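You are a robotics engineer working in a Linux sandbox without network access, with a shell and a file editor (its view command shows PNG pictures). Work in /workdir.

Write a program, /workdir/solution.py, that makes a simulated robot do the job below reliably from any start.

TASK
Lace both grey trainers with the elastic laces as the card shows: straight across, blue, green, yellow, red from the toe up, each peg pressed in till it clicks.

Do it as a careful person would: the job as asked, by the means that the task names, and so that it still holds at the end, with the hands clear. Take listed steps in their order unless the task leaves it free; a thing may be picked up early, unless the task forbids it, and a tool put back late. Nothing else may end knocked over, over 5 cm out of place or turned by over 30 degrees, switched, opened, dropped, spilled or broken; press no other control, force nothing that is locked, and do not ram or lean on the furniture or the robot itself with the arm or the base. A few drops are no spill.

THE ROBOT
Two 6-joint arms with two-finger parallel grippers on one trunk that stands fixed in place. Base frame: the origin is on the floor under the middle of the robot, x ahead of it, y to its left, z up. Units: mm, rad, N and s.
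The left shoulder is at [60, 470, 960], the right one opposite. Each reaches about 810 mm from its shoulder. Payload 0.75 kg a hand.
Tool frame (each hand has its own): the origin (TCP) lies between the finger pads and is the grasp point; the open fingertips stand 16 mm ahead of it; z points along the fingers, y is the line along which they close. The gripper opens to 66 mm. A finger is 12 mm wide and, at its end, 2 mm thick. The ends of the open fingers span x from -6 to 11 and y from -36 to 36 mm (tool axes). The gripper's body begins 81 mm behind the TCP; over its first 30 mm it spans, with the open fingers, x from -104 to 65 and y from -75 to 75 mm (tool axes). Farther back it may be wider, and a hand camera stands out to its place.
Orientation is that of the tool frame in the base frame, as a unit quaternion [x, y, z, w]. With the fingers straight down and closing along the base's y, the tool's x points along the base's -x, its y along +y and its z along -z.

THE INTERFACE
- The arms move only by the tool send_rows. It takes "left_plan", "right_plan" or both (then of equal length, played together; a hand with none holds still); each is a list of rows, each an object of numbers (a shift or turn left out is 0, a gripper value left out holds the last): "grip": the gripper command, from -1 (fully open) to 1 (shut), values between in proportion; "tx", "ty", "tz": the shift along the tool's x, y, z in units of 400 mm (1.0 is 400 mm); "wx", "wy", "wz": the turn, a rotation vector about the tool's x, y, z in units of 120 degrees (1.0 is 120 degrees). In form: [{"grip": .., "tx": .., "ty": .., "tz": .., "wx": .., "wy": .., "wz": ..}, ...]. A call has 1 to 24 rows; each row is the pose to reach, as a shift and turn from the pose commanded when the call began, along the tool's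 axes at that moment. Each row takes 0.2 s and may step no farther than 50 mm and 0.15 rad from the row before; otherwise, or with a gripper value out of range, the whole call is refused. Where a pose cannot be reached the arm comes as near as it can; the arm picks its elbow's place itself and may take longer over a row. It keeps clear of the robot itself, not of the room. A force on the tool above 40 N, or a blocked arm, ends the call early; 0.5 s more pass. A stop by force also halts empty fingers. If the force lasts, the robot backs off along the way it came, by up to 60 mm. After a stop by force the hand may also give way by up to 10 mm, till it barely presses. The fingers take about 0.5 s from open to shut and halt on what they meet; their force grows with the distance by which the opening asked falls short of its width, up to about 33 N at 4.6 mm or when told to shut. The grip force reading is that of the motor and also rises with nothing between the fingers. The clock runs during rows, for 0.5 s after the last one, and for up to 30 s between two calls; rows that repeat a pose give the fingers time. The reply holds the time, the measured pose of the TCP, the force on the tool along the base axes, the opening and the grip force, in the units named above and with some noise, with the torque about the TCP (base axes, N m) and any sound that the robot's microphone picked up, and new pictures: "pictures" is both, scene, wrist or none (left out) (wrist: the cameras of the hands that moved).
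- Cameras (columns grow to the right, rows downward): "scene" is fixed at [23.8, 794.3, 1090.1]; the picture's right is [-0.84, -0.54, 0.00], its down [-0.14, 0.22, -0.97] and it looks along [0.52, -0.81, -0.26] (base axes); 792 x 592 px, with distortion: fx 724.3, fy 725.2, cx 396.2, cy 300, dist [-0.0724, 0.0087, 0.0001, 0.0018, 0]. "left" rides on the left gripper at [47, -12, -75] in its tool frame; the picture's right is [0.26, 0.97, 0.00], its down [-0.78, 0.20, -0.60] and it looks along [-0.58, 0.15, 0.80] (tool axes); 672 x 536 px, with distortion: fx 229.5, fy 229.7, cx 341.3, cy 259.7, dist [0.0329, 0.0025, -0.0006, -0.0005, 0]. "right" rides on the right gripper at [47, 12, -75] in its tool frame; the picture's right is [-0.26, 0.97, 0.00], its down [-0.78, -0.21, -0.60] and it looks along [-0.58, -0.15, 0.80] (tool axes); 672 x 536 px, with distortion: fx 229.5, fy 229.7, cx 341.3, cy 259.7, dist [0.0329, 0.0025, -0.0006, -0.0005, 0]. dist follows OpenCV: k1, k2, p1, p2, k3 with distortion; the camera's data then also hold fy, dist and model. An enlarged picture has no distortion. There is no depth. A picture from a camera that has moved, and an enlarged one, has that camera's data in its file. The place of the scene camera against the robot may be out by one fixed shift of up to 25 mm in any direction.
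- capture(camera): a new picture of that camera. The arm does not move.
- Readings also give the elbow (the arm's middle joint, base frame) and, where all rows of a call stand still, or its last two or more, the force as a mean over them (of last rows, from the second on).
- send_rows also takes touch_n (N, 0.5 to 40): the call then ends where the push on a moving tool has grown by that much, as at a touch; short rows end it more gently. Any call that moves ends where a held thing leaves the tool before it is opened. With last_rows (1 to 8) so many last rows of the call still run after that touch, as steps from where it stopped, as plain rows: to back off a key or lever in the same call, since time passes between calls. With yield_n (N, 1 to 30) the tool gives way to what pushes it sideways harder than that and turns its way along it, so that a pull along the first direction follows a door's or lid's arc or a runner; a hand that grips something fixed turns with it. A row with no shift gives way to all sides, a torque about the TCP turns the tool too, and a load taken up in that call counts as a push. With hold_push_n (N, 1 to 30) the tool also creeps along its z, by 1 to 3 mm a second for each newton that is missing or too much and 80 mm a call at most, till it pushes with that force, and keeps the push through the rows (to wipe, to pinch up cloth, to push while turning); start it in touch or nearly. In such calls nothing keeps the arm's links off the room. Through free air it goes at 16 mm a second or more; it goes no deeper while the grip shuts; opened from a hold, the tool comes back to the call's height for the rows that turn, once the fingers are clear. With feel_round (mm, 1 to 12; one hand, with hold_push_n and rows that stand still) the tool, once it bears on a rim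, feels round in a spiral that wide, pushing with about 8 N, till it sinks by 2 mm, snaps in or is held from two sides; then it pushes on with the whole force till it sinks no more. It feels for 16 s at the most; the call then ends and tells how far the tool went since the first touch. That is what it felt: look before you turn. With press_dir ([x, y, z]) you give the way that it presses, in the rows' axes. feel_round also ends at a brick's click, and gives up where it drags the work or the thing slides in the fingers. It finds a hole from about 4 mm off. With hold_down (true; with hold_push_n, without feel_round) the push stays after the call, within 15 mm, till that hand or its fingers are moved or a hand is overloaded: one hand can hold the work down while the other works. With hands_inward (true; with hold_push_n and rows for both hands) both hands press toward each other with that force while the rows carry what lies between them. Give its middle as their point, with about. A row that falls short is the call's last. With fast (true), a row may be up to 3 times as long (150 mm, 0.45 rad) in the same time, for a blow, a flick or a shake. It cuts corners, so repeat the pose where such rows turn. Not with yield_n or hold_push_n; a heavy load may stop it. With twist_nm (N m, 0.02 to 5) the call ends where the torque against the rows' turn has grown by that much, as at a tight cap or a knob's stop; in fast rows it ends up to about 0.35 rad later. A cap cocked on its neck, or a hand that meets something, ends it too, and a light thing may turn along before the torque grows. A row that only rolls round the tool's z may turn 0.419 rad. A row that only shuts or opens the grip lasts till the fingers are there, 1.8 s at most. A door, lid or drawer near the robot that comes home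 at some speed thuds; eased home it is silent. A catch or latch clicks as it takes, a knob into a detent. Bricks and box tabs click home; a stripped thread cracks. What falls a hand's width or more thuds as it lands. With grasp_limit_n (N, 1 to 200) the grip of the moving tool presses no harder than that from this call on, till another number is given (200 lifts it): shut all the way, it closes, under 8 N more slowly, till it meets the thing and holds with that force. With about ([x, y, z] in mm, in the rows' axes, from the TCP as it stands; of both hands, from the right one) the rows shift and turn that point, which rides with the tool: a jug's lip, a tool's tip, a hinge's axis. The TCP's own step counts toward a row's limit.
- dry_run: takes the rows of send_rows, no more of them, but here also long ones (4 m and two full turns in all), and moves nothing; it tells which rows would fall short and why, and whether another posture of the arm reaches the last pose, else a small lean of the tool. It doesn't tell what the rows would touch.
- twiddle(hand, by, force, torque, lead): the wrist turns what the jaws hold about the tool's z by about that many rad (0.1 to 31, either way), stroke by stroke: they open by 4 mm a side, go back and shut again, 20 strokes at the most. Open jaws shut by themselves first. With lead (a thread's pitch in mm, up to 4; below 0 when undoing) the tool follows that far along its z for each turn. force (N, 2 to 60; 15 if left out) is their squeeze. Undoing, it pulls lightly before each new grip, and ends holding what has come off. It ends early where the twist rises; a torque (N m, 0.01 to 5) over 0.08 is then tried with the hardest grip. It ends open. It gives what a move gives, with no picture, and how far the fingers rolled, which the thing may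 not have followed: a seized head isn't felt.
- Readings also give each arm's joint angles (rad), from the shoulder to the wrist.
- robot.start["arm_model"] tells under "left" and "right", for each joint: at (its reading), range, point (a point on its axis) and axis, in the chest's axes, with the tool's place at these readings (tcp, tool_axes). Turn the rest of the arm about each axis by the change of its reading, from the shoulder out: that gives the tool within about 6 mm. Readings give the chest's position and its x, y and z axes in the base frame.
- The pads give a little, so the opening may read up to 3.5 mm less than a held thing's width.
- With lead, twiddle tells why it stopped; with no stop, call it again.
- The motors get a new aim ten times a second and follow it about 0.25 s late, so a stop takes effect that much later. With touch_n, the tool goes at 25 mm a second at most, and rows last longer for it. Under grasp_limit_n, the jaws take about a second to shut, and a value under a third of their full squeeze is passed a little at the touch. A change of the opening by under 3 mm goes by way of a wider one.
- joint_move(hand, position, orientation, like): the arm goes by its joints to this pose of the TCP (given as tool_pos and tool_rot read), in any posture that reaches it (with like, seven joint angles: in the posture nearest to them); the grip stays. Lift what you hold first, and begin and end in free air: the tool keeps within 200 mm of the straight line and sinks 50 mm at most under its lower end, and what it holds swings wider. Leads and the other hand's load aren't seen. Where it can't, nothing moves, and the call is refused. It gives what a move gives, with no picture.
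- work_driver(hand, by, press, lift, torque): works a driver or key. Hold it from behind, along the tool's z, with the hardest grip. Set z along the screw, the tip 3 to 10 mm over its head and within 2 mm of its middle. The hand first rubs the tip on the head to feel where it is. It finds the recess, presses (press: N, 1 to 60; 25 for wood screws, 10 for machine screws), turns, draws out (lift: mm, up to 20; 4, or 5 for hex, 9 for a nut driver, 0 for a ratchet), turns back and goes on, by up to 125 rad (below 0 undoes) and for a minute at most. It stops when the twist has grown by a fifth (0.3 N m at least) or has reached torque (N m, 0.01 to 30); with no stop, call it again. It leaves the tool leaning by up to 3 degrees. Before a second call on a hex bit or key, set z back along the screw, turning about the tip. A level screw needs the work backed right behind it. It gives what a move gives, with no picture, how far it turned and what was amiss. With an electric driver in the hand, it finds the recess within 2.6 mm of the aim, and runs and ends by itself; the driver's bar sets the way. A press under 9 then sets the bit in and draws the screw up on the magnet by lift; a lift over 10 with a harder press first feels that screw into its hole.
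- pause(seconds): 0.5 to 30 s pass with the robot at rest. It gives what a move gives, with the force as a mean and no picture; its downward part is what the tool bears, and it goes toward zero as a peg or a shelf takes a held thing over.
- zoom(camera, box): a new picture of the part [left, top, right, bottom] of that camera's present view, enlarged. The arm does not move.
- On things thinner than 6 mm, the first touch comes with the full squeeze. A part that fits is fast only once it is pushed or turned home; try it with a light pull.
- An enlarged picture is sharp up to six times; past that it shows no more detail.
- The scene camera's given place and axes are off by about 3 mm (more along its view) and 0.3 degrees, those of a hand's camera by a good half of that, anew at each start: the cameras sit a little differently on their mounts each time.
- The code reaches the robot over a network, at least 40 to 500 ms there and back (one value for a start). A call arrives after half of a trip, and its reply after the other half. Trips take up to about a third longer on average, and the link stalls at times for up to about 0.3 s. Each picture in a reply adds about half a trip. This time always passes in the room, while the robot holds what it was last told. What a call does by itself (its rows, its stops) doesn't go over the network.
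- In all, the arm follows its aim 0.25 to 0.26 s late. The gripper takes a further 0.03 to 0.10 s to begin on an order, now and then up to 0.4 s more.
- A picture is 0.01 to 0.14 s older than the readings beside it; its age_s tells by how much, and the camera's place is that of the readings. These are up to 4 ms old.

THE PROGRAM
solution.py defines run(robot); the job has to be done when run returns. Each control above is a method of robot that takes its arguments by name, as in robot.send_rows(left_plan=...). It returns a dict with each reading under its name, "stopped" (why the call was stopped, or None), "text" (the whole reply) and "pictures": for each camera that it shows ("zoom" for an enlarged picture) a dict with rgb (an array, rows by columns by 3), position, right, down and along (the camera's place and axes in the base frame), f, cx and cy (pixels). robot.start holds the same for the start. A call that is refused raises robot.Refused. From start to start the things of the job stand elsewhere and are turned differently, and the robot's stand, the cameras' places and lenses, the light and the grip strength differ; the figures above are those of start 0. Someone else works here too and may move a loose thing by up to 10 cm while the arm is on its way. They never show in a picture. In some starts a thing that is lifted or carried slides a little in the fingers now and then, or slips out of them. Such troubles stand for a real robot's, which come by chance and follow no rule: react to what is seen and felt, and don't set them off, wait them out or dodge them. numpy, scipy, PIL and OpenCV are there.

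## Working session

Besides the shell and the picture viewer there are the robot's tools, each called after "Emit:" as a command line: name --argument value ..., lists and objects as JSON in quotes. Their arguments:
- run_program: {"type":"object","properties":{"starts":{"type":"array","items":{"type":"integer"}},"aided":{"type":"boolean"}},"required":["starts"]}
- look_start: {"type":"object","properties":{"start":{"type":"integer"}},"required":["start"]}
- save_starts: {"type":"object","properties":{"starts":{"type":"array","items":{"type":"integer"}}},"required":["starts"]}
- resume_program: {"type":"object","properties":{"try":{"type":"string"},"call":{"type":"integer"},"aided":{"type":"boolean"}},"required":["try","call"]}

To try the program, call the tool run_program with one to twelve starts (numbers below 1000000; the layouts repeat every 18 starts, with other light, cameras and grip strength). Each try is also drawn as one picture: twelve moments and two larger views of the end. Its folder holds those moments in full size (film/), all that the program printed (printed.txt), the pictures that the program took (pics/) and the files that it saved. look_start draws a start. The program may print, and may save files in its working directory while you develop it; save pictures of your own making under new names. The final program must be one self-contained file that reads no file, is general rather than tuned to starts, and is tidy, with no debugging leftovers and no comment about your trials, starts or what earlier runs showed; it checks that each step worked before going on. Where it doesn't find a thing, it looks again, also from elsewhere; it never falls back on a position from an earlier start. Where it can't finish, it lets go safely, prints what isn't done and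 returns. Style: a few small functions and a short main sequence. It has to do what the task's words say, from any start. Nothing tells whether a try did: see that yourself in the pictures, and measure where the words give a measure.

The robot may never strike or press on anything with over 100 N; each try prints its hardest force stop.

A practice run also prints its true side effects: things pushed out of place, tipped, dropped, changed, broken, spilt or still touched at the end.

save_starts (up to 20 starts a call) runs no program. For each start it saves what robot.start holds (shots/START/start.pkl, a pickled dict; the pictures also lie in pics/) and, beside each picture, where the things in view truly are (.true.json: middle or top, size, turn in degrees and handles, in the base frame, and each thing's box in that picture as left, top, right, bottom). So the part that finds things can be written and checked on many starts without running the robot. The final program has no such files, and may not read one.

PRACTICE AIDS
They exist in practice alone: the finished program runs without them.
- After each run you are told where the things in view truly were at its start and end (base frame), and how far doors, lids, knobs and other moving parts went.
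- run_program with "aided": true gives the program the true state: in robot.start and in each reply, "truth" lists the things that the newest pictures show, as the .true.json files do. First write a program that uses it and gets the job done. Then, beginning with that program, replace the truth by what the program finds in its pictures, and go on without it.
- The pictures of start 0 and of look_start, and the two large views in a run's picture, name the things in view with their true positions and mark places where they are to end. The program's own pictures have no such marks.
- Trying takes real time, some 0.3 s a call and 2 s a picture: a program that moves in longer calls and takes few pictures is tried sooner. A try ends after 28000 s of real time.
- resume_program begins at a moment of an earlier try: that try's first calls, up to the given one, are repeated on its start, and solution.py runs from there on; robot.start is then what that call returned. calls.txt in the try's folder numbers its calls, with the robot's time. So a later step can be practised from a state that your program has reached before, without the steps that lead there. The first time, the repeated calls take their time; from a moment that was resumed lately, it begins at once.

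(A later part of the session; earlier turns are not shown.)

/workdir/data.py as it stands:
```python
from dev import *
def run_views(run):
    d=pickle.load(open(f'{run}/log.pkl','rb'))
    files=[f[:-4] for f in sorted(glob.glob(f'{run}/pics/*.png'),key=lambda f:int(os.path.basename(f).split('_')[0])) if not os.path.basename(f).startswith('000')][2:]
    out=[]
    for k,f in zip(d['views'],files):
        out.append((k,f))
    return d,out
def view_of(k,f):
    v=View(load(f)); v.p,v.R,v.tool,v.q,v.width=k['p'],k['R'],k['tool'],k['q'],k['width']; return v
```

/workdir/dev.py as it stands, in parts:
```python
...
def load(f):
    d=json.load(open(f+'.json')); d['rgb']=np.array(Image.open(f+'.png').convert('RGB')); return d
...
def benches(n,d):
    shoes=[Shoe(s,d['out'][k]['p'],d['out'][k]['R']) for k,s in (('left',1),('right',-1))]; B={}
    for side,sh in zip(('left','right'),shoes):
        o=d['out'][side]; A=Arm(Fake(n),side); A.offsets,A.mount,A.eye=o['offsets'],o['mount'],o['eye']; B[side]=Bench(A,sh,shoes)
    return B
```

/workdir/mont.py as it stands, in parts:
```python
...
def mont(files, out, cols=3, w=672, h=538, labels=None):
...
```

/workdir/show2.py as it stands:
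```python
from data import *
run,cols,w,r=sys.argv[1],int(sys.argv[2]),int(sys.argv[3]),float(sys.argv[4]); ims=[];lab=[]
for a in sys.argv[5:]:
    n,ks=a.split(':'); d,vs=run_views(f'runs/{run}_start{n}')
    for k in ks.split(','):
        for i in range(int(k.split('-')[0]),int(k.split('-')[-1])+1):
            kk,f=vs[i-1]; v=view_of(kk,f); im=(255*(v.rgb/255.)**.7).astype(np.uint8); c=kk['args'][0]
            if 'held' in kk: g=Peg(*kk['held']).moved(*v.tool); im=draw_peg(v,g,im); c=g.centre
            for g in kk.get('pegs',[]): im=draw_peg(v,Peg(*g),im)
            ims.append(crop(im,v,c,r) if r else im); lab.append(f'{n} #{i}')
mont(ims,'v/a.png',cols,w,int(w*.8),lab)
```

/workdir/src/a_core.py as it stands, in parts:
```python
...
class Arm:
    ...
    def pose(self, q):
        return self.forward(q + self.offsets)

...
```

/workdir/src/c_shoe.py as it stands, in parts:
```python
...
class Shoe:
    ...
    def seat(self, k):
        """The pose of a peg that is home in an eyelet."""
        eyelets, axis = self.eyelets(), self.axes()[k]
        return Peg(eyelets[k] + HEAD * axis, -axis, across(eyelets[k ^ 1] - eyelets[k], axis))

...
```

View /workdir/v/a.png

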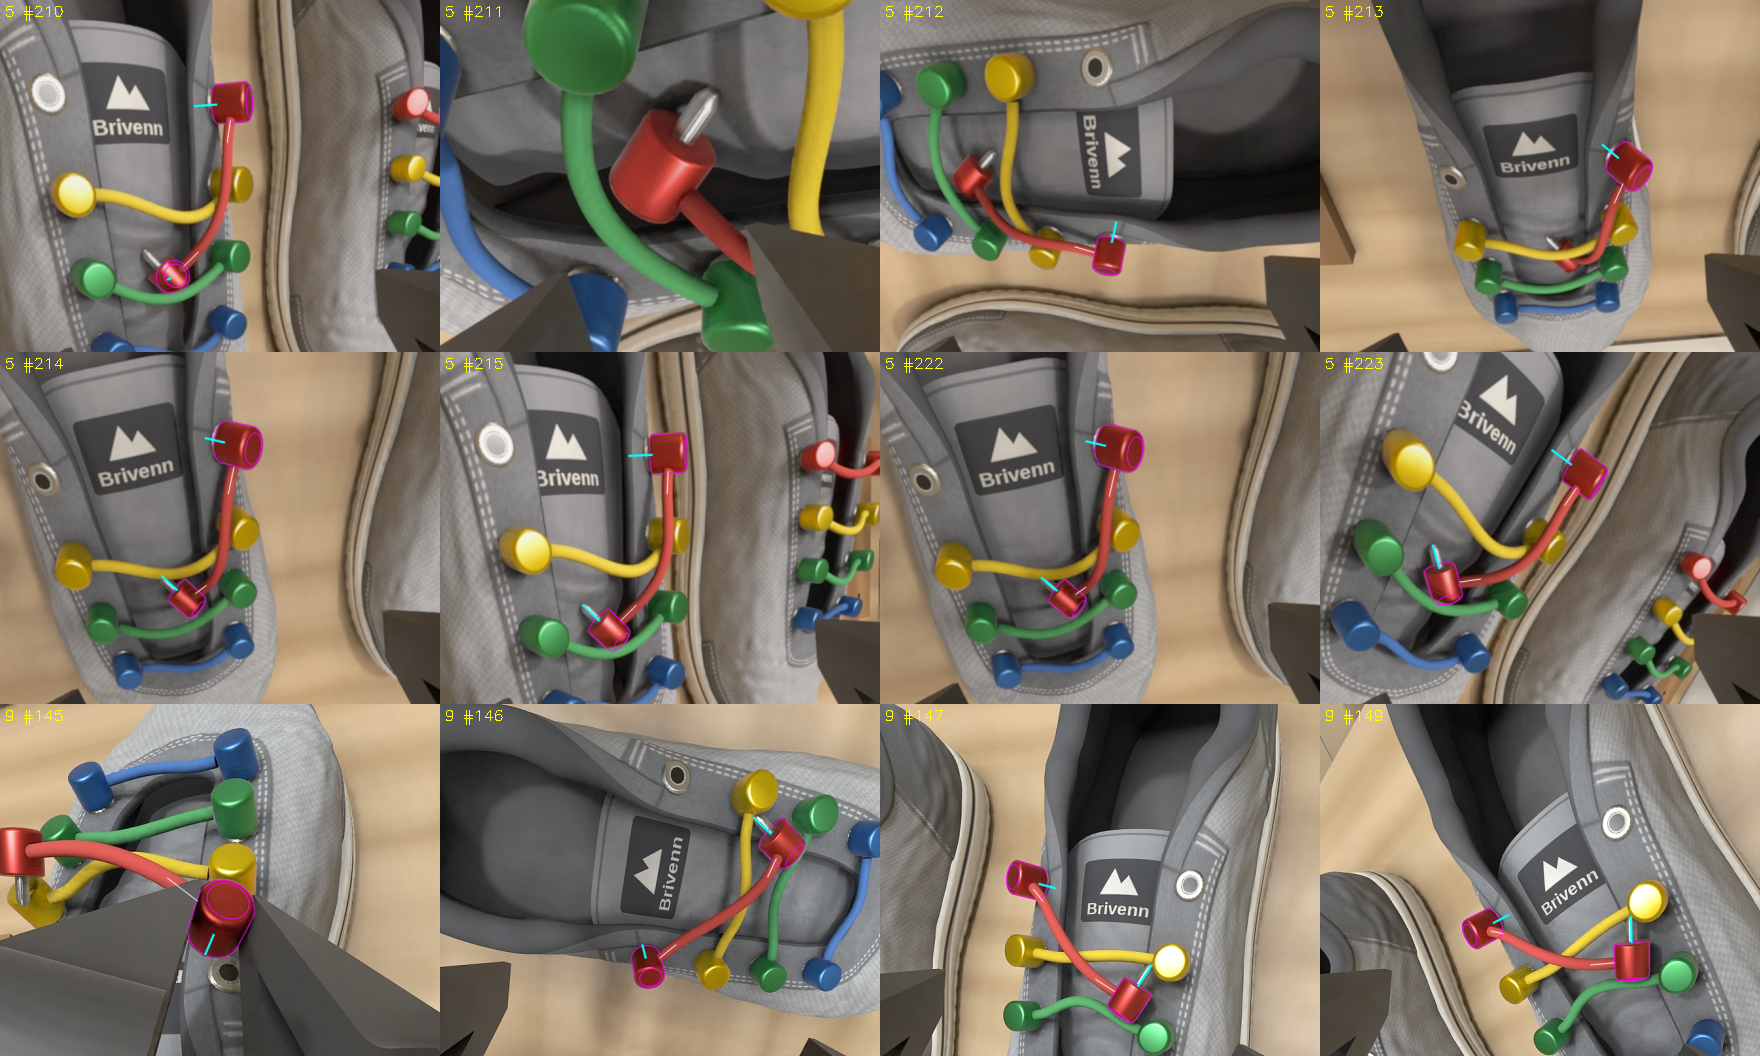

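```bash
cd /workdir; cat > t43.py <<'E'
import glob,re,sys,numpy as np
rows=[]
for f in sorted(glob.glob(f'runs/{sys.argv[1]}_start*/log.txt')):
    L=open(f).read().split('\n'); n=f.split('start')[1].split('/')[0]
    for j,l in enumerate(L):
        w=l.split()
        if len(w)>3 and w[2]=='seat': seat=w[3:]
        if len(w)>3 and w[2]=='press' and w[-1]=='True' and int(seat[0])%2:
            side=next((x.split()[3][0] for x in L[j:] if ' LACE ' in x),'?')
            nxt=[x for x in L[j+1:j+16]]
            see=next((x for x in nxt if ' see ' in x and x.count('(')>=2),'')
            plan=next((x for x in nxt if ' plan ' in x or 'FAILED' in x),'')
            take=next((x for x in nxt if ' take ' in x or 'FAILED' in x),'')
            P=re.findall(r"\((.*?)\)",see); P=sorted(P,key=lambda p:float(p.split()[1]))
            rows.append((seat[0],side,n,see.split()[1] if see else '',' '.join(seat[1:]),P[0].split('|')[2] if P else '',P[-1] if P else '',' '.join(plan.split()[3:6]),' '.join(take.split()[4:]).replace('roll ','').replace('slant ','').replace('flip ','').replace('lean ','')))
for r in sorted(rows): print(*r,sep='  ')
E
python t43.py 025
```

```text
1  l  0  #50  [10. 0.]  -0.1 1.0 0.0  51 29 -4|-0.9 0.4 -0.4|-0.4 -0.9 -0.1  True 0.0 0.6  True -50 75 0 32
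1  l  1  #38  [0. 0.]  -0.1 1.0 -0.1  42 30 1|-0.8 0.2 -0.6|-0.2 -1.0 -0.1  True 0.0 0.0  True -40 55 0 35
1  l  10  #44  [10. 0.]  0.1 1.0 0.0  68 19 -9|-0.7 0.7 -0.2|-0.7 -0.7 0.1  True 0.7 4.6  True -70 85 0 26
1  l  12  #35  [10. 0.]  0.1 1.0 -0.1  61 25 -6|-0.8 0.5 -0.3|-0.5 -0.9 -0.2  True 0.0 0.2  True -50 65 0 27
1  l  15  #39  [10. 0.]  0.2 1.0 -0.1  61 25 -6|-0.8 0.5 -0.3|-0.5 -0.8 0.1  True 0.3 4.5  True -60 75 1 33
1  l  16  #35  [10. 0.]  0.0 1.0 -0.1  51 28 -4|-1.0 -0.1 -0.2|0.1 -0.9 0.3  True 1.0 0.1  True -80 55 0 35
1  l  3  #37  [0. 0.]  -0.0 1.0 -0.0  51 28 -4|-1.0 -0.1 -0.2|0.1 -1.0 -0.0  True 0.6 0.5  True -70 55 0 28
1  l  5  #48  [10. 0.]  0.2 1.0 -0.0  59 26 -6|-0.9 0.4 -0.2|-0.4 -0.9 0.0  True 0.0 0.2  True -50 65 0 40
1  l  6  #44  [10. 0.]  0.2 1.0 -0.1  67 22 -8|-0.7 0.6 -0.4|-0.3 -0.7 -0.6  True 0.1 4.6  True -40 85 1 18
1  l  9  #38  [0. 0.]  -0.1 1.0 0.1  51 27 -4|-1.0 -0.1 -0.2|0.1 -1.0 0.1  True 0.9 0.5  True -80 55 0 27
1  r  0  #70  [30. 6.]  0.4 0.9 -0.2  65 24 -8|-0.8 0.5 -0.3|-0.5 -0.8 0.1  True 0.9 14.9  False 80 105 1 36
1  r  1  #58  [0. 0.]  -0.1 1.0 -0.0  47 29 -3|-0.8 0.4 -0.4|-0.4 -0.9 -0.0  True 0.0 0.1  True 50 55 0 35
1  r  10  #65  [10. 0.]  0.3 0.9 -0.2  57 27 -4|-0.9 0.4 -0.4|-0.4 -0.9 0.2  True 0.3 0.7  True 60 75 0 39
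1  r  12  #68  [60. 0.]  0.7 0.6 -0.3  78 13 -9|-0.6 0.5 -0.6|-0.8 -0.6 0.2  True 2.2 5.6  False 70 105 1 62
1  r  15  #52  [0. 6.]  -0.1 1.0 -0.1  47 29 -2|-0.8 0.4 -0.4|-0.5 -0.9 0.1  True 0.0 0.1  True 50 55 0 38
1  r  16  #59  [0. 0.]  -0.0 1.0 -0.1  44 30 -2|0.7 -0.1 -0.7|-0.2 -1.0 -0.0  True 0.6 0.0  True -70 5 1 41
1  r  3  #68  [10. 0.]  -0.1 1.0 -0.1  51 26 -4|-1.0 0.0 -0.2|-0.1 -0.9 0.4  True 2.3 0.3  True 90 65 0 28
1  r  5  #68  [40. 6.]  0.6 0.7 -0.3  74 17 -11|-0.7 0.6 -0.3|-0.7 -0.7 0.2  True 1.3 5.6  False 90 95 1 28
1  r  6  #85  [10. 0.]  -0.0 1.0 -0.2  60 24 -6|-0.7 0.6 -0.4|-0.7 -0.5 0.4  True 1.8 4.6  True 90 85 0 33
1  r  9  #59  [10. 0.]  -0.1 1.0 -0.0  43 30 -0|-0.8 0.2 -0.6|-0.3 -1.0 -0.1  True 0.0 0.0  True 30 55 0 44
3  l  0  #108  [10. 0.]  -0.0 1.0 0.2  25 30 2|-0.9 -0.2 -0.2|0.2 -1.0 0.1  True 4.3 0.2  True -50 65 0 46
3  l  1  #84  [10. 0.]  0.3 1.0 0.0  28 31 5|-0.8 -0.1 -0.6|-0.1 -1.0 0.3  True 0.0 0.1  True -50 55 0 48
3  l  10  #82  [10. 0.]  0.2 1.0 0.2  25 30 3|-1.0 -0.2 -0.2|0.1 -1.0 0.2  True 5.0 0.2  True -50 65 0 52
3  l  12  #101  [10. 0.]  0.1 1.0 0.2  25 30 3|-1.0 -0.2 -0.2|0.2 -1.0 0.1  True 2.2 0.2  True -50 65 0 44
3  l  15  #65  [10. 0.]  0.1 1.0 0.1  26 32 2|-0.8 0.3 -0.5|-0.2 -1.0 -0.2  True 0.0 0.0  True -30 55 0 38
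3  l  16  #72  [10. 0.]  0.1 1.0 0.2  25 30 3|-1.0 -0.2 -0.2|0.2 -1.0 0.1  True 2.5 1.5  True -70 45 0 38
3  l  3  #93  [0. 0.]  -0.0 1.0 0.1  26 32 2|-0.8 0.3 -0.5|-0.2 -1.0 -0.2  True 0.0 0.0  True -30 55 0 43
3  l  5  #98  [10. 0.]  0.2 1.0 0.1  26 32 2|-0.9 0.2 -0.4|-0.2 -1.0 -0.2  True 0.0 0.0  True -40 55 0 33
3  l  6  #103  [10. 0.]  0.2 1.0 0.0  27 32 2|-0.9 0.2 -0.5|-0.2 -1.0 -0.0  True 0.0 0.2  True -40 65 0 44
3  l  9  #75  [0. 0.]  -0.2 1.0 0.2  22 32 3|-0.8 0.3 -0.5|-0.3 -1.0 -0.0  True 0.0 0.0  True -40 55 0 41
3  r  0  #127  [50. 6.]  0.8 0.6 -0.1  26 26 0|-1.0 -0.2 0.2|0.2 -1.0 0.0  True 7.7 7.6  False 90 135 1 35
3  r  1  #101  [0. 0.]  0.1 1.0 0.0  27 31 2|-0.9 0.2 -0.5|-0.3 -0.9 0.2  True 0.3 0.5  True 60 55 0 38
3  r  15  #83  [0. 0.]  -0.2 1.0 0.1  5 33 6|0.7 0.1 -0.7|0.1 -1.0 -0.0  True 0.0 0.0  True -30 55 0 43
3  r  16  #98  [0. 0.]  -0.2 1.0 0.1  9 33 5|-0.9 -0.0 -0.4|-0.0 -1.0 0.1  True 0.0 0.0  True 50 55 0 45
3  r  3  #107  [10. 6.]  0.3 0.9 -0.1  27 32 4|-0.8 0.1 -0.6|-0.2 -1.0 0.1  True 0.0 0.1  True 50 55 0 36
3  r  5  #125  [40. 0.]  0.5 0.8 -0.1  30 31 6|-0.4 0.2 -0.9|-0.2 -1.0 -0.1  True 0.3 0.1  True 60 55 0 30
3  r  6  #132  [20. 0.]  0.2 1.0 -0.1  27 32 2|-0.9 0.2 -0.4|-0.5 -0.7 0.5  True 1.8 0.5  True 80 65 0 41
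3  r  9  #92  [10. 0.]  -0.1 1.0 0.1  25 29 3|-1.0 -0.1 -0.3|-0.1 -0.9 0.5  True 2.1 0.1  True 90 55 0 31
5  l  0  #149  [10. 0.]  -0.1 1.0 0.3  -2 33 7|-0.9 0.2 -0.5|-0.2 -1.0 0.1  True 0.0 0.0  True -40 55 0 47
5  l  1  #114  [10. 0.]  0.1 1.0 0.2  -0 32 9|-0.9 -0.2 -0.4|0.1 -1.0 0.3  True 0.5 0.0  True -40 55 0 58
5  l  10  #222  [10. 0.]  0.3 1.0 0.1  1 34 10|-0.6 0.1 -0.8|-0.1 -1.0 -0.0  True 0.0 0.0  True -50 55 0 33
5  l  12  #174  [0. 0.]  0.1 1.0 0.1  -7 34 7|0.7 -0.0 -0.7|0.0 -1.0 0.1  True 0.0 0.1  True 30 55 0 49
5  l  15  #104  [10. 0.]  0.2 1.0 0.1  0 34 6|-0.9 0.2 -0.5|-0.2 -1.0 -0.0  True 0.0 0.0  True -40 55 0 41
5  l  16  #111  [20. 0.]  0.4 0.9 0.2  1 33 10|-0.6 0.1 -0.8|-0.1 -1.0 -0.0  True 0.0 0.0  True -40 55 0 38
5  l  3  #141  [10. 0.]  0.3 0.9 0.2  2 33 10|-0.5 0.1 -0.8|-0.1 -1.0 -0.1  True 0.0 0.0  True -50 55 0 33
5  l  5  #146  [10. 0.]  0.3 0.9 0.2  2 33 11|-0.6 0.1 -0.8|-0.0 -1.0 -0.0  True 0.0 0.0  True -50 5 1 30
5  l  6  #149  [20. 6.]  0.2 1.0 0.2  0 34 7|-0.8 0.2 -0.5|-0.2 -1.0 0.1  True 0.0 0.1  True -50 55 0 37
5  l  9  #115  [0. 0.]  0.1 1.0 0.1  2 33 10|-0.6 0.1 -0.8|-0.2 -1.0 0.1  True 0.6 0.0  True -70 15 1 25
5  r  0  #187  [30. 0.]  0.5 0.9 0.1  2 32 11|-0.7 -0.1 -0.7|-0.1 -1.0 0.3  True 0.3 0.3  True 60 65 0 47
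5  r  1  #131  [0. 0.]  0.0 1.0 0.2  0 31 8|-0.9 -0.1 -0.3|-0.1 -0.9 0.5  True 0.6 0.2  True 70 55 0 46
5  r  12  #187  [60. 0.]  0.8 0.6 -0.1  33 15 2|-0.8 0.5 -0.4|-0.7 -0.5 0.6  no grip on  grip on the lace can be reached
5  r  15  #118  [0. 0.]  0.2 1.0 0.0  1 33 6|-0.9 0.2 -0.5|-0.2 -1.0 -0.0  True 0.0 0.0  True 50 55 0 33
5  r  16  #133  [10. 0.]  0.0 1.0 0.0  0 31 9|-0.9 -0.1 -0.3|-0.1 -0.9 0.5  True 0.3 0.0  True 60 55 0 57
5  r  3  #160  [20. 0.]  0.2 1.0 0.1  1 33 7|-0.8 0.2 -0.6|-0.2 -1.0 0.1  True 0.0 0.1  True 50 55 0 36
5  r  5  #165  [40. 0.]  0.5 0.8 0.1  2 32 10|-0.6 0.1 -0.8|-0.0 -1.0 -0.1  True 0.3 0.2  True 60 55 0 23
5  r  6  #166  [20. 0.]  0.3 1.0 -0.0  1 33 7|-0.9 -0.2 -0.3|0.1 -0.9 0.3  True 0.6 0.1  True 50 55 0 56
5  r  9  #128  [20. 0.]  0.1 1.0 0.1  -10 35 9|0.4 0.1 -0.9|0.1 -1.0 -0.0  True 0.0 0.0  True 0 15 1 29
7  l  0  #209  [40. 0.]  0.7 0.6 0.2  -19 22 13|0.1 -0.6 -0.8|0.4 -0.7 0.6  True 0.6 0.1  True 70 5 1 41
7  l  1  #153  [10. 0.]  0.1 0.9 0.3  -23 34 15|-0.5 0.0 -0.9|-0.2 -1.0 0.1  True 0.3 0.0  True -60 55 0 36
7  l  10  #363  [10. 0.]  0.1 0.9 0.4  -23 33 15|-0.6 -0.1 -0.8|-0.2 -0.9 0.3  True 0.6 0.0  True -70 15 1 31
7  l  12  #218  [20. 0.]  0.4 0.8 0.4  -21 33 17|-0.2 -0.1 -1.0|-0.0 -1.0 0.1  True 0.0 0.0  True -50 5 1 8
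7  l  15  #133  [20. 6.]  0.4 0.8 0.4  -24 33 16|0.1 -0.0 -1.0|0.1 -1.0 0.1  True 0.0 0.0  True -40 5 1 13
7  l  16  #146  [20. 0.]  0.4 0.8 0.4  -23 34 15|-0.7 -0.1 -0.7|-0.0 -1.0 0.2  True 0.0 0.1  True -50 55 0 43
7  l  3  #178  [20. 0.]  0.2 0.9 0.3  -23 35 14|-0.6 0.0 -0.8|-0.2 -1.0 0.1  True 0.3 0.0  True -60 15 1 25
7  l  5  #192  [20. 0.]  0.5 0.8 0.4  -23 34 14|-0.7 -0.1 -0.8|0.0 -1.0 0.1  True 0.3 0.0  True -50 15 1 32
7  l  6  #194  [0. 0.]  0.1 0.9 0.5  -25 30 13|-0.9 -0.0 -0.3|-0.1 -0.9 0.4  True 0.9 2.9  True -80 55 1 37
7  l  9  #147  [30. 0.]  0.6 0.8 0.2  3 17 9|-0.9 0.4 0.0|-0.3 -0.8 0.6  no grip on  grip on the lace can be reached
7  r  0  #221  [30. 0.]  0.7 0.8 0.1  -23 34 15|-0.5 -0.1 -0.8|-0.0 -1.0 0.1  True 0.0 0.0  True 50 55 0 39
7  r  1  #169  [10. 0.]  0.3 0.9 0.4  -24 34 13|-0.7 0.0 -0.7|-0.1 -1.0 0.1  True 0.0 0.0  True 50 55 0 39
7  r  15  #146  [20. 0.]  0.1 0.9 0.3  -34 34 14|0.6 -0.2 -0.8|-0.0 -1.0 0.3  True 0.0 1.0  True -20 45 0 60
7  r  16  #162  [30. 0.]  0.6 0.8 0.2  -23 33 16|-0.6 -0.1 -0.8|0.0 -1.0 0.2  True 0.0 0.0  True 50 55 0 41
7  r  3  #192  [20. 0.]  0.2 0.9 0.4  -22 33 15|-0.7 -0.1 -0.7|-0.2 -0.9 0.3  True 1.0 0.0  True 80 15 1 33
7  r  5  #210  [0. 0.]  0.9 0.4 0.1  18 -8 -9|0.1 -0.3 -0.9|-0.5 -0.8 0.3  True 7.3 0.0  True 40 5 1 26
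7  r  6  #207  [20. 6.]  0.1 1.0 0.1  -24 34 11|-0.8 0.1 -0.6|-0.3 -1.0 0.1  True 0.3 0.0  True 60 55 0 32
7  r  9  #174  [20. 0.]  0.5 0.8 0.1  -23 33 14|-0.6 0.0 -0.8|-0.1 -1.0 0.0  True 0.3 0.0  True 60 15 1 22
```

```bash
cd /workdir; grep -B3 "STOP\|REFUSED" runs/025_start{0,1,5,15}/log.txt | cut -d/ -f2- | sed 's/log.txt//' | cut -c5-250; grep -h -B4 -A3 "REFUSED" runs/025_start12/log.txt | head -12 | cut -c1-220
```

```text
start0/-1072 #133   held [ 4.6  0.  15.3] was [ 4.1 14.6] [-64. -75.   5.] 1 10.4 
start0/-1072 #133   shoe [[0, 3]] [1.3 0.2] 0.1 [0.6 1.6]
start0/-1072 #133   seat 2 [20.  0.]
start0/:1077 #133 STOP ['stopped in row 1 (right hand): the held thing left the tool; the commanded pose is now the measured one'] [ 0.6  0.7  1.7  2.3  0.5 -2.3]

start1/-422 #69   plan False 0.6 4.9 roll 60 slant 135 flip 1 lean 42
start1/-422 #69   plan False 4.5 5.9 roll -100 slant 135 flip 0 lean 46
start1/-422 #69  take 3 False roll 60 slant 135 flip 1 lean 42
start1/:429 #69 STOP ['stopped in row 4 (left hand): the force on the tool passed its limit at 40 N (the readings are from after the stop); the commanded pose is now the mea'] [ 0.7  0.7  1.6 -0.7  1.3 -0.8]

start1/-441 #71   plan False 2.9 4.9 roll 80 slant 135 flip 1 lean 46
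start1/-441 #71   plan False 4.5 5.9 roll -100 slant 135 flip 0 lean 47
start1/-441 #71  take 3 False roll 80 slant 135 flip 1 lean 46
start1/:449 #71 STOP ['stopped in row 5 (left hand): the force on the tool passed its limit at 40 N (the readings are from after the stop); the commanded pose is now the mea'] [ 0.7  0.9  1.3 -0.6  1.6 -0.7]

start1/-1266 #161   plan True 11.4 1.3 roll 130 slant 65 flip 0 lean 42
start1/-1266 #161   plan True 0.6 0.7 roll -70 slant 65 flip 0 lean 41
start1/-1266 #161  take 7 True roll -70 slant 65 flip 0 lean 41
start1/:1276 #161 STOP [] [ 1.2  0.3  2.3 -1.2  0.8 -2.7]

start5/-18 #2   shoe [[0, 1, 2, 3, 4, 5, 7]] [-51.9  96.4] 3.9 [0.8 1.2 0.3 0.3 0.8 0.4 1. ]
start5/-23 #3   shoe [[0, 1, 2, 3, 4, 5, 6, 7]] [ 11.1 103.4] -0.5 [1.8 0.8 1.2 0.6 0.6 0.9 0.9 1.6]
start5/-23 #3   shoe [[0, 1, 2, 3, 4, 5, 6, 7]] [ 12.2 -72.1] -0.1 [0.8 0.1 0.4 0.5 0.6 0.7 1.  1.1]
start5/:47 #12 STOP ['stopped in row 10 (left hand): the force on the tool passed its limit at 40 N (the readings are from after the stop); the commanded pose is now the me'] [ 0.7  0.2  2.   0.2  0.8 -0.5]

start5/-243 #52   seated 0 True [ 0.3  0.1 -0.3] 5.0
start5/-243 #52   seated 1 True [-0.  -0.1 -0.3] 3.0
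start5/-243 #52 LACE left blue 1
start5/:249 #52 STOP ['stopped in row 6 (right hand): the force on the tool passed its limit at 49 N (the readings are from after the stop); the commanded pose is now the me'] [-0.3  0.1  2.   0.2  1.   0.3]

start15/-651 #90   at [-0.3  0.2  0. ] 1 width 10.8
start15/-652 #91   held [ 1.5 -0.1 13.5] was [ 3.1 13.7] [93. 95.  1.] 7 10.8 
start15/-652 #91  lay [1.8] (-15 191 -58|1.0 0.0 -0.0|0.0 -1.0 -0.0)
start15/:656 #91 STOP ['stopped in row 6 (left hand): the held thing left the tool; the commanded pose is now the measured one'] [0.7 0.1 2.1 0.1 1.  0.1]

start15/-1196 #148   held [-1.3  0.  11.9] was [ 3.  13.9] [76. 45. 29.] 0 10.2 
start15/-1196 #148   shoe [[]] [0. 0.] 0.0 []
start15/-1196 #148   seat 6 [60.  6.]
start15/:1214 #148 STOP ['stopped in row 2 (right hand): the force on the tool passed its limit at 43 N (the readings are from after the stop); the commanded pose is now the me'] [0.6 0.7 2.5 2.9 1.4 0.3]
704 #108   track [-0.1  0.2 -0.3] 9
709 #108   at [ 0.6 -1.1  0.1] 0 width 10.2
723 #109   held [ 1.  -0.  13.6] was [ 2.3 14.2] [53. 55.  1.] 0 10.5 true [ 1.4  1.7 -0.9] tilt 13/12
723 #110   shoe [[6]] [-0.  -0.3] 0.0 [0.]
723 #110 REFUSED row 1 steps farther than a row can; nothing moved
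725 #110  FAILED the arm was stopped
725 #110  lay [7.4] (-131 162 -71|0.8 -0.6 -0.0|-0.6 -0.8 0.0)
755 #112  see green ['(-169 111 -72|0.7 -0.7 0.1|0.7 0.7 -0.1)', '(-128 157 -72|0.7 -0.7 0.1|-0.7 -0.7 0.0)'] 0
--
762 #113   track [ 0.  -0.6 -0.5] 8
766 #113   at [-1.1  0.2  0.1] 0 width 10.4
779 #114   held [ 3.4  0.  13.9] was [ 4.1 14.2] [50. 55.  6.] 1 10.4 true [ 1.1  2.3 -0.5] tilt 9/9
```

```bash
cd /workdir; grep -h "calibrated" runs/022_start*/log.txt | head -20; ls shots; python - <<'E'
import json,glob
for n in range(18):
    f=glob.glob(f'/workdir/shots/{n}/pics/*scene*.true.json')
    if not f: continue
    d=json.load(open(f[0]))
    if n==0: print(str(d)[:1500])
E
```

```text
48 #12 calibrated left 10 0.4 [521.8 137.6 818.5]
47 #12 calibrated left 9 0.12 [465.3  86.3 818.6]
45 #12 calibrated left 9 0.19 [463.7  88.9 818.6]
43 #11 calibrated left 9 0.12 [421.7 138.9 818.6]
51 #12 calibrated left 9 0.18 [435.1 111.9 818.7]
50 #13 calibrated left 9 0.17 [420.8 195.6 818.5]
44 #12 calibrated left 10 0.4 [524.5  91.6 818.5]
71 #17 calibrated left 10 0.22 [439.1 218.4 818.6]
0
1
10
11
12
13
14
15
16
17
2
3
4
5
6
7
8
9
{'time_s': 0.0, 'things': [{'name': 'blue elastic lace', 'centre': [446.0, 368.0, 744.0], 'corners': [[439.0, 347.0, 745.0], [439.0, 347.0, 745.0], [452.0, 388.0, 745.0], [452.0, 388.0, 745.0]], 'top_z': 745.0, 'box': [253, 498, 296, 517]}, {'name': 'blue lace peg', 'centre': [440.0, 340.0, 746.0], 'size': [12.0, 12.0, 20.0], 'yaw': 69.0, 'tilt': 90, 'foot_top_z': [739.0, 753.0], 'box': [293, 489, 310, 506]}, {'name': 'blue lace peg', 'centre': [458.0, 393.0, 746.0], 'size': [12.0, 12.0, 20.0], 'yaw': -107.0, 'tilt': 90, 'foot_top_z': [739.0, 753.0], 'box': [238, 508, 256, 525]}, {'name': 'blue elastic lace', 'centre': [472.0, -139.0, 747.0], 'corners':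 [[452.0, -134.0, 746.0], [492.0, -148.0, 746.0], [492.0, -148.0, 746.0], [452.0, -134.0, 746.0]], 'top_z': 747.0}, {'name': 'blue lace peg', 'centre': [496.0, -154.0, 746.0], 'size': [12.0, 12.0, 20.0], 'yaw': 150.0, 'tilt': 90, 'foot_top_z': [740.0, 752.0]}, {'name': 'blue lace peg', 'centre': [445.0, -137.0, 746.0], 'size': [12.0, 12.0, 20.0], 'yaw': -9.0, 'tilt': 90, 'foot_top_z': [740.0, 752.0]}, {'name': 'green elastic lace', 'centre': [496.0, 265.0, 756.0], 'corners': [[480.0, 247.0, 757.0], [480.0, 247.0, 757.0], [511.0, 284.0, 757.0], [511.0, 284.0, 757.0]], 'top_z': 757.0, 'box': [281, 436, 328, 446]}, {'name': 'green lace peg', 'centre': [512.0, 291.0, 758.0], 'size': [12.0, 12.0, 20.0], 'yaw': -127.0, 'tilt': 90, 'foot_top_z': [751.0, 765.0], 'box': [270, 436, 282, 450]}, {'name': 'green lace peg', 'centre': [473.0,
```

```bash
cd /workdir; cat > t44.py <<'E'
from data import *
for n,side,q in ((1,'left',[.7,.7,1.6,-.7,1.3,-.8]),(1,'left',[.7,.9,1.3,-.6,1.6,-.7]),(5,'left',[.7,.2,2.,.2,.8,-.5]),(5,'right',[-.3,.1,2.,.2,1.,.3]),(15,'right',[.6,.7,2.5,2.9,1.4,.3]),(1,'right',[1.2,.3,2.3,-1.2,.8,-2.7])):
    d=pickle.load(open(f'runs/025_start{n}/log.pkl','rb')); B=benches(n,d)[side]; p,R=B.arm.pose(np.array(q)); print(n,side,p,R[:,2],B.shoe.p)
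E
python t44.py; head -c 600 runs/025_start5/calls.txt; grep -n "stop" runs/025_start5/calls.txt | head; sed -n '/^422\|^41[0-9]/p' runs/025_start1/log.txt | cut -c1-200; python show2.py 025 4 440 0 1:66-73
```

```text
1 left [443.64 305.51 806.14] [ 0.15  0.67 -0.73] [465.02  86.44 818.6 ]
1 left [442.82 290.17 794.32] [-0.05  0.76 -0.65] [465.02  86.44 818.6 ]
5 left [339.82 203.69 868.38] [ 0.03 -0.18 -0.98] [419.67 197.29 818.51]
5 right [ 407.59 -539.66  904.29] [ 0.08  0.17 -0.98] [412.79  16.57 818.57]
15 right [ 367.87 -198.13  810.18] [ 0.64  0.74 -0.21] [ 414.89 -138.83  818.45]
1 right [ 304.47 -214.26  827.02] [ 0.68 -0.12 -0.72] [421.84 -99.72 818.71]
1 1.0 s send_rows
2 2.0 s send_rows
3 2.9 s joint_move
4 4.7 s send_rows
5 5.5 s joint_move
6 8.0 s send_rows
7 10.4 s send_rows
8 10.5 s zoom
9 12.9 s send_rows
10 15.4 s send_rows
11 15.6 s zoom
12 18.0 s send_rows
13 20.5 s send_rows
14 20.6 s zoom
15 22.9 s send_rows
16 25.0 s send_rows
17 25.1 s zoom
18 26.9 s send_rows
19 27.0 s zoom
20 29.8 s send_rows
21 29.9 s zoom
22 32.5 s send_rows
23 32.6 s zoom
24 34.2 s send_rows
25 34.3 s zoom
26 37.0 s send_rows
27 37.1 s zoom
28 40.1 s send_rows
29 40.2 s zoom
30 42.6 s send_rows
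31 42.7 s zoom
32 44.5 s send_rows
33 44.6 s zoom
34 47.4 s sen410 #67   track [0.  1.2 0.3] 28
415 #67   at [-0.7  0.2 -0.1] 0 width 15.1
415 #67  FAILED the grip missed the peg
422 #69  see green ['(-39 238 -71|0.0 0.0 1.0|0.9 0.3 -0.0)', '(19 259 -72|0.0 -0.0 1.0|-0.9 -0.4 0.0)'] 0
422 #69   plan True 0.0 1000.0 roll -30 slant 165 flip 0 lean 15
422 #69   plan True 0.0 1000.0 roll -40 slant 175 flip 1 lean 6
422 #69   plan False 0.6 4.9 roll 60 slant 135 flip 1 lean 42
422 #69   plan False 4.5 5.9 roll -100 slant 135 flip 0 lean 46
422 #69  take 3 False roll 60 slant 135 flip 1 lean 42
```

View /workdir/v/a.png

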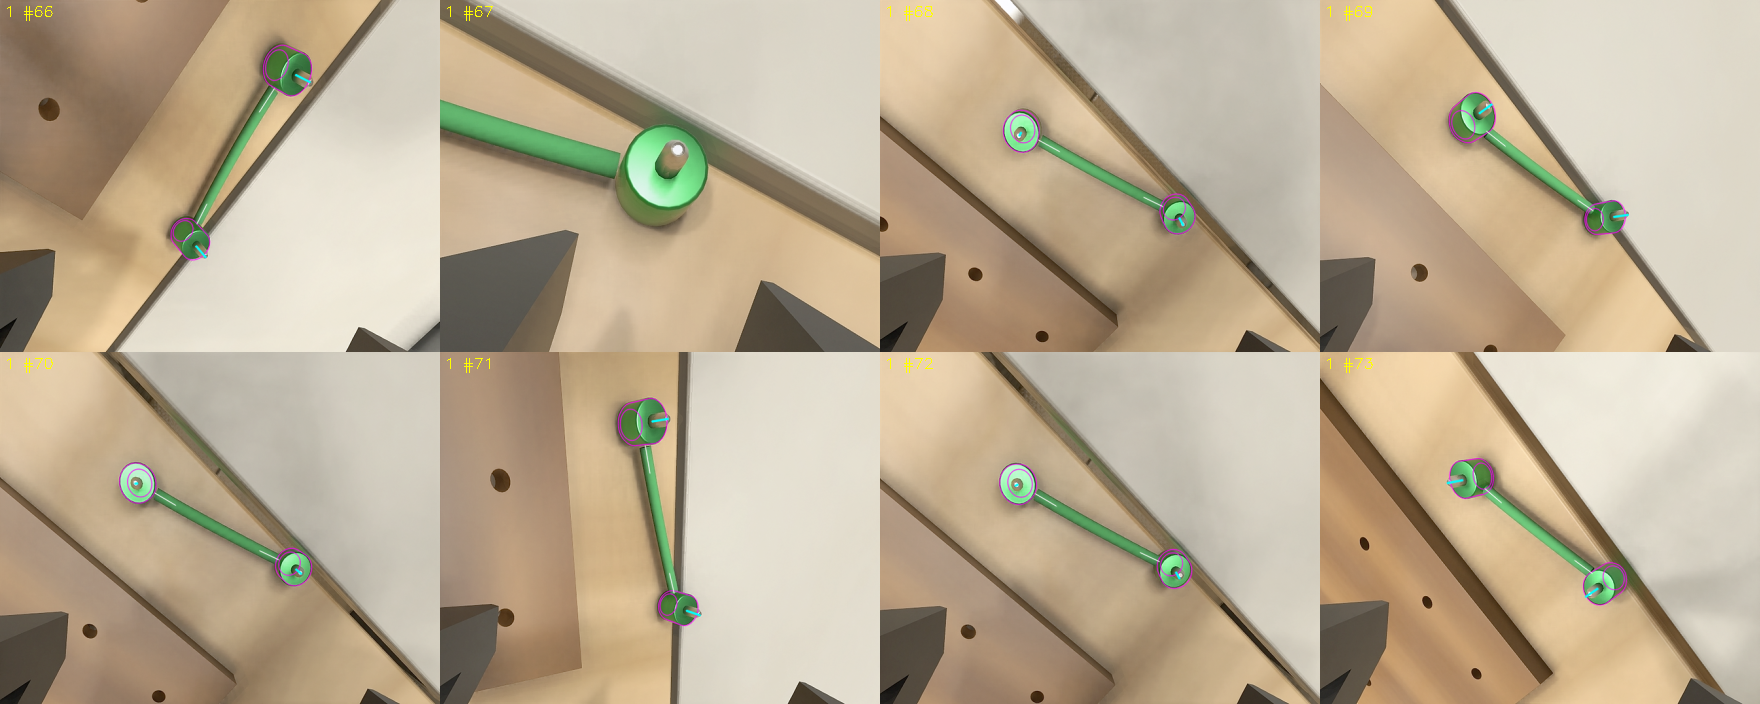

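```bash
cd /workdir; sed -n 14,30p runs/025_start1/log.txt | head -0; grep -n "" runs/025_start1/log.txt | awk -F'[: ]' '$2>=395 && $2<=480' | cut -c1-200; ls runs/025_start1/film; cat runs/025_start1/printed.txt | tail
```

```text
98:398 #64  see green ['(20 255 -72|-0.0 -0.0 1.0|-1.0 -0.3 -0.1)'] 0
99:404 #66  see green ['(19 255 -72|-0.0 -0.0 1.0|-1.0 -0.3 -0.0)', '(-41 240 -72|0.0 -0.0 1.0|1.0 0.2 -0.0)'] 0
100:404 #66   plan True 0.0 1000.0 roll 0 slant 175 flip 0 lean 4
101:404 #66   plan True 0.0 1000.0 roll -20 slant 165 flip 1 lean 14
102:404 #66   plan False 1.2 6.2 roll -90 slant 145 flip 1 lean 36
103:404 #66   plan False 6.0 15.8 roll 130 slant 145 flip 1 lean 37
104:404 #66  take 3 False roll -90 slant 145 flip 1 lean 36
105:410 #67   track [0.  1.2 0.3] 28
106:415 #67   at [-0.7  0.2 -0.1] 0 width 15.1
107:415 #67  FAILED the grip missed the peg
108:422 #69  see green ['(-39 238 -71|0.0 0.0 1.0|0.9 0.3 -0.0)', '(19 259 -72|0.0 -0.0 1.0|-0.9 -0.4 0.0)'] 0
109:422 #69   plan True 0.0 1000.0 roll -30 slant 165 flip 0 lean 15
110:422 #69   plan True 0.0 1000.0 roll -40 slant 175 flip 1 lean 6
111:422 #69   plan False 0.6 4.9 roll 60 slant 135 flip 1 lean 42
112:422 #69   plan False 4.5 5.9 roll -100 slant 135 flip 0 lean 46
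113:422 #69  take 3 False roll 60 slant 135 flip 1 lean 42
114:429 #69 STOP ['stopped in row 4 (left hand): the force on the tool passed its limit at 40 N (the readings are from after the stop); the commanded pose is now the mea'] [ 0.7  0.7  1.6 -0.7  1.3 -0
115:429 #69  FAILED the arm was stopped
116:441 #71  see green ['(-39 238 -72|0.0 -0.0 1.0|1.0 0.3 -0.0)', '(19 259 -72|0.0 -0.0 1.0|-0.9 -0.4 0.0)'] 0
117:441 #71   plan True 0.0 1000.0 roll -20 slant 165 flip 0 lean 15
118:441 #71   plan True 0.0 1000.0 roll -40 slant 175 flip 1 lean 6
119:441 #71   plan False 2.9 4.9 roll 80 slant 135 flip 1 lean 46
120:441 #71   plan False 4.5 5.9 roll -100 slant 135 flip 0 lean 47
121:441 #71  take 3 False roll 80 slant 135 flip 1 lean 46
122:449 #71 STOP ['stopped in row 5 (left hand): the force on the tool passed its limit at 40 N (the readings are from after the stop); the commanded pose is now the mea'] [ 0.7  0.9  1.3 -0.6  1.6 -0
123:449 #71  FAILED the arm was stopped
124:458 #73  see green ['(-39 238 -72|-0.0 -0.0 1.0|0.9 0.3 0.0)', '(19 259 -71|-0.0 -0.1 1.0|-0.9 -0.4 -0.1)'] 0
125:458 #73   plan True 0.0 1000.0 roll -10 slant 145 flip 1 lean 36
126:458 #73   plan True 0.0 1000.0 roll -20 slant 175 flip 0 lean 8
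127:458 #73   plan False 1.2 38.0 roll 80 slant 135 flip 0 lean 47
128:458 #73   plan False 4.8 6.2 roll -90 slant 145 flip 1 lean 41
129:458 #73  take 3 False roll -90 slant 145 flip 1 lean 41
130:464 #74   track [-0.5 -0.2 -0.1] 18
131:470 #74   at [-0.4  0.5 -0.6] 1 width 10.4
132:471 #75   held [ 5.5  0.1 14.7] was [ 4.  14.4] [-135. -145.   18.] 4 10.4 true [ 2.9  4.9 -0.8] tilt 174/174
133:471 #75  lay [1.2] (-23 152 -59|0.4 0.9 0.0|-0.9 0.4 0.0)
00_0s.png
01_48s.png
02_90s.png
03_149s.png
04_232s.png
05_321s.png
06_498s.png
07_655s.png
08_809s.png
09_996s.png
10_1164s.png
11_1389s.png
cpu 56
```

```bash
cd /workdir; cat > t45.py <<'E'
from data import *
ims=[np.array(Image.open(glob.glob(f'shots/{n}/pics/*scene.png')[0]).convert('RGB'))[150:] for n in range(18)]
mont(ims[:9],'v/a.png',3,660,368,[str(n) for n in range(9)]); mont(ims[9:],'v/b.png',3,660,368,[str(n) for n in range(9,18)])
E
python t45.py
```

```text
(no output)
```

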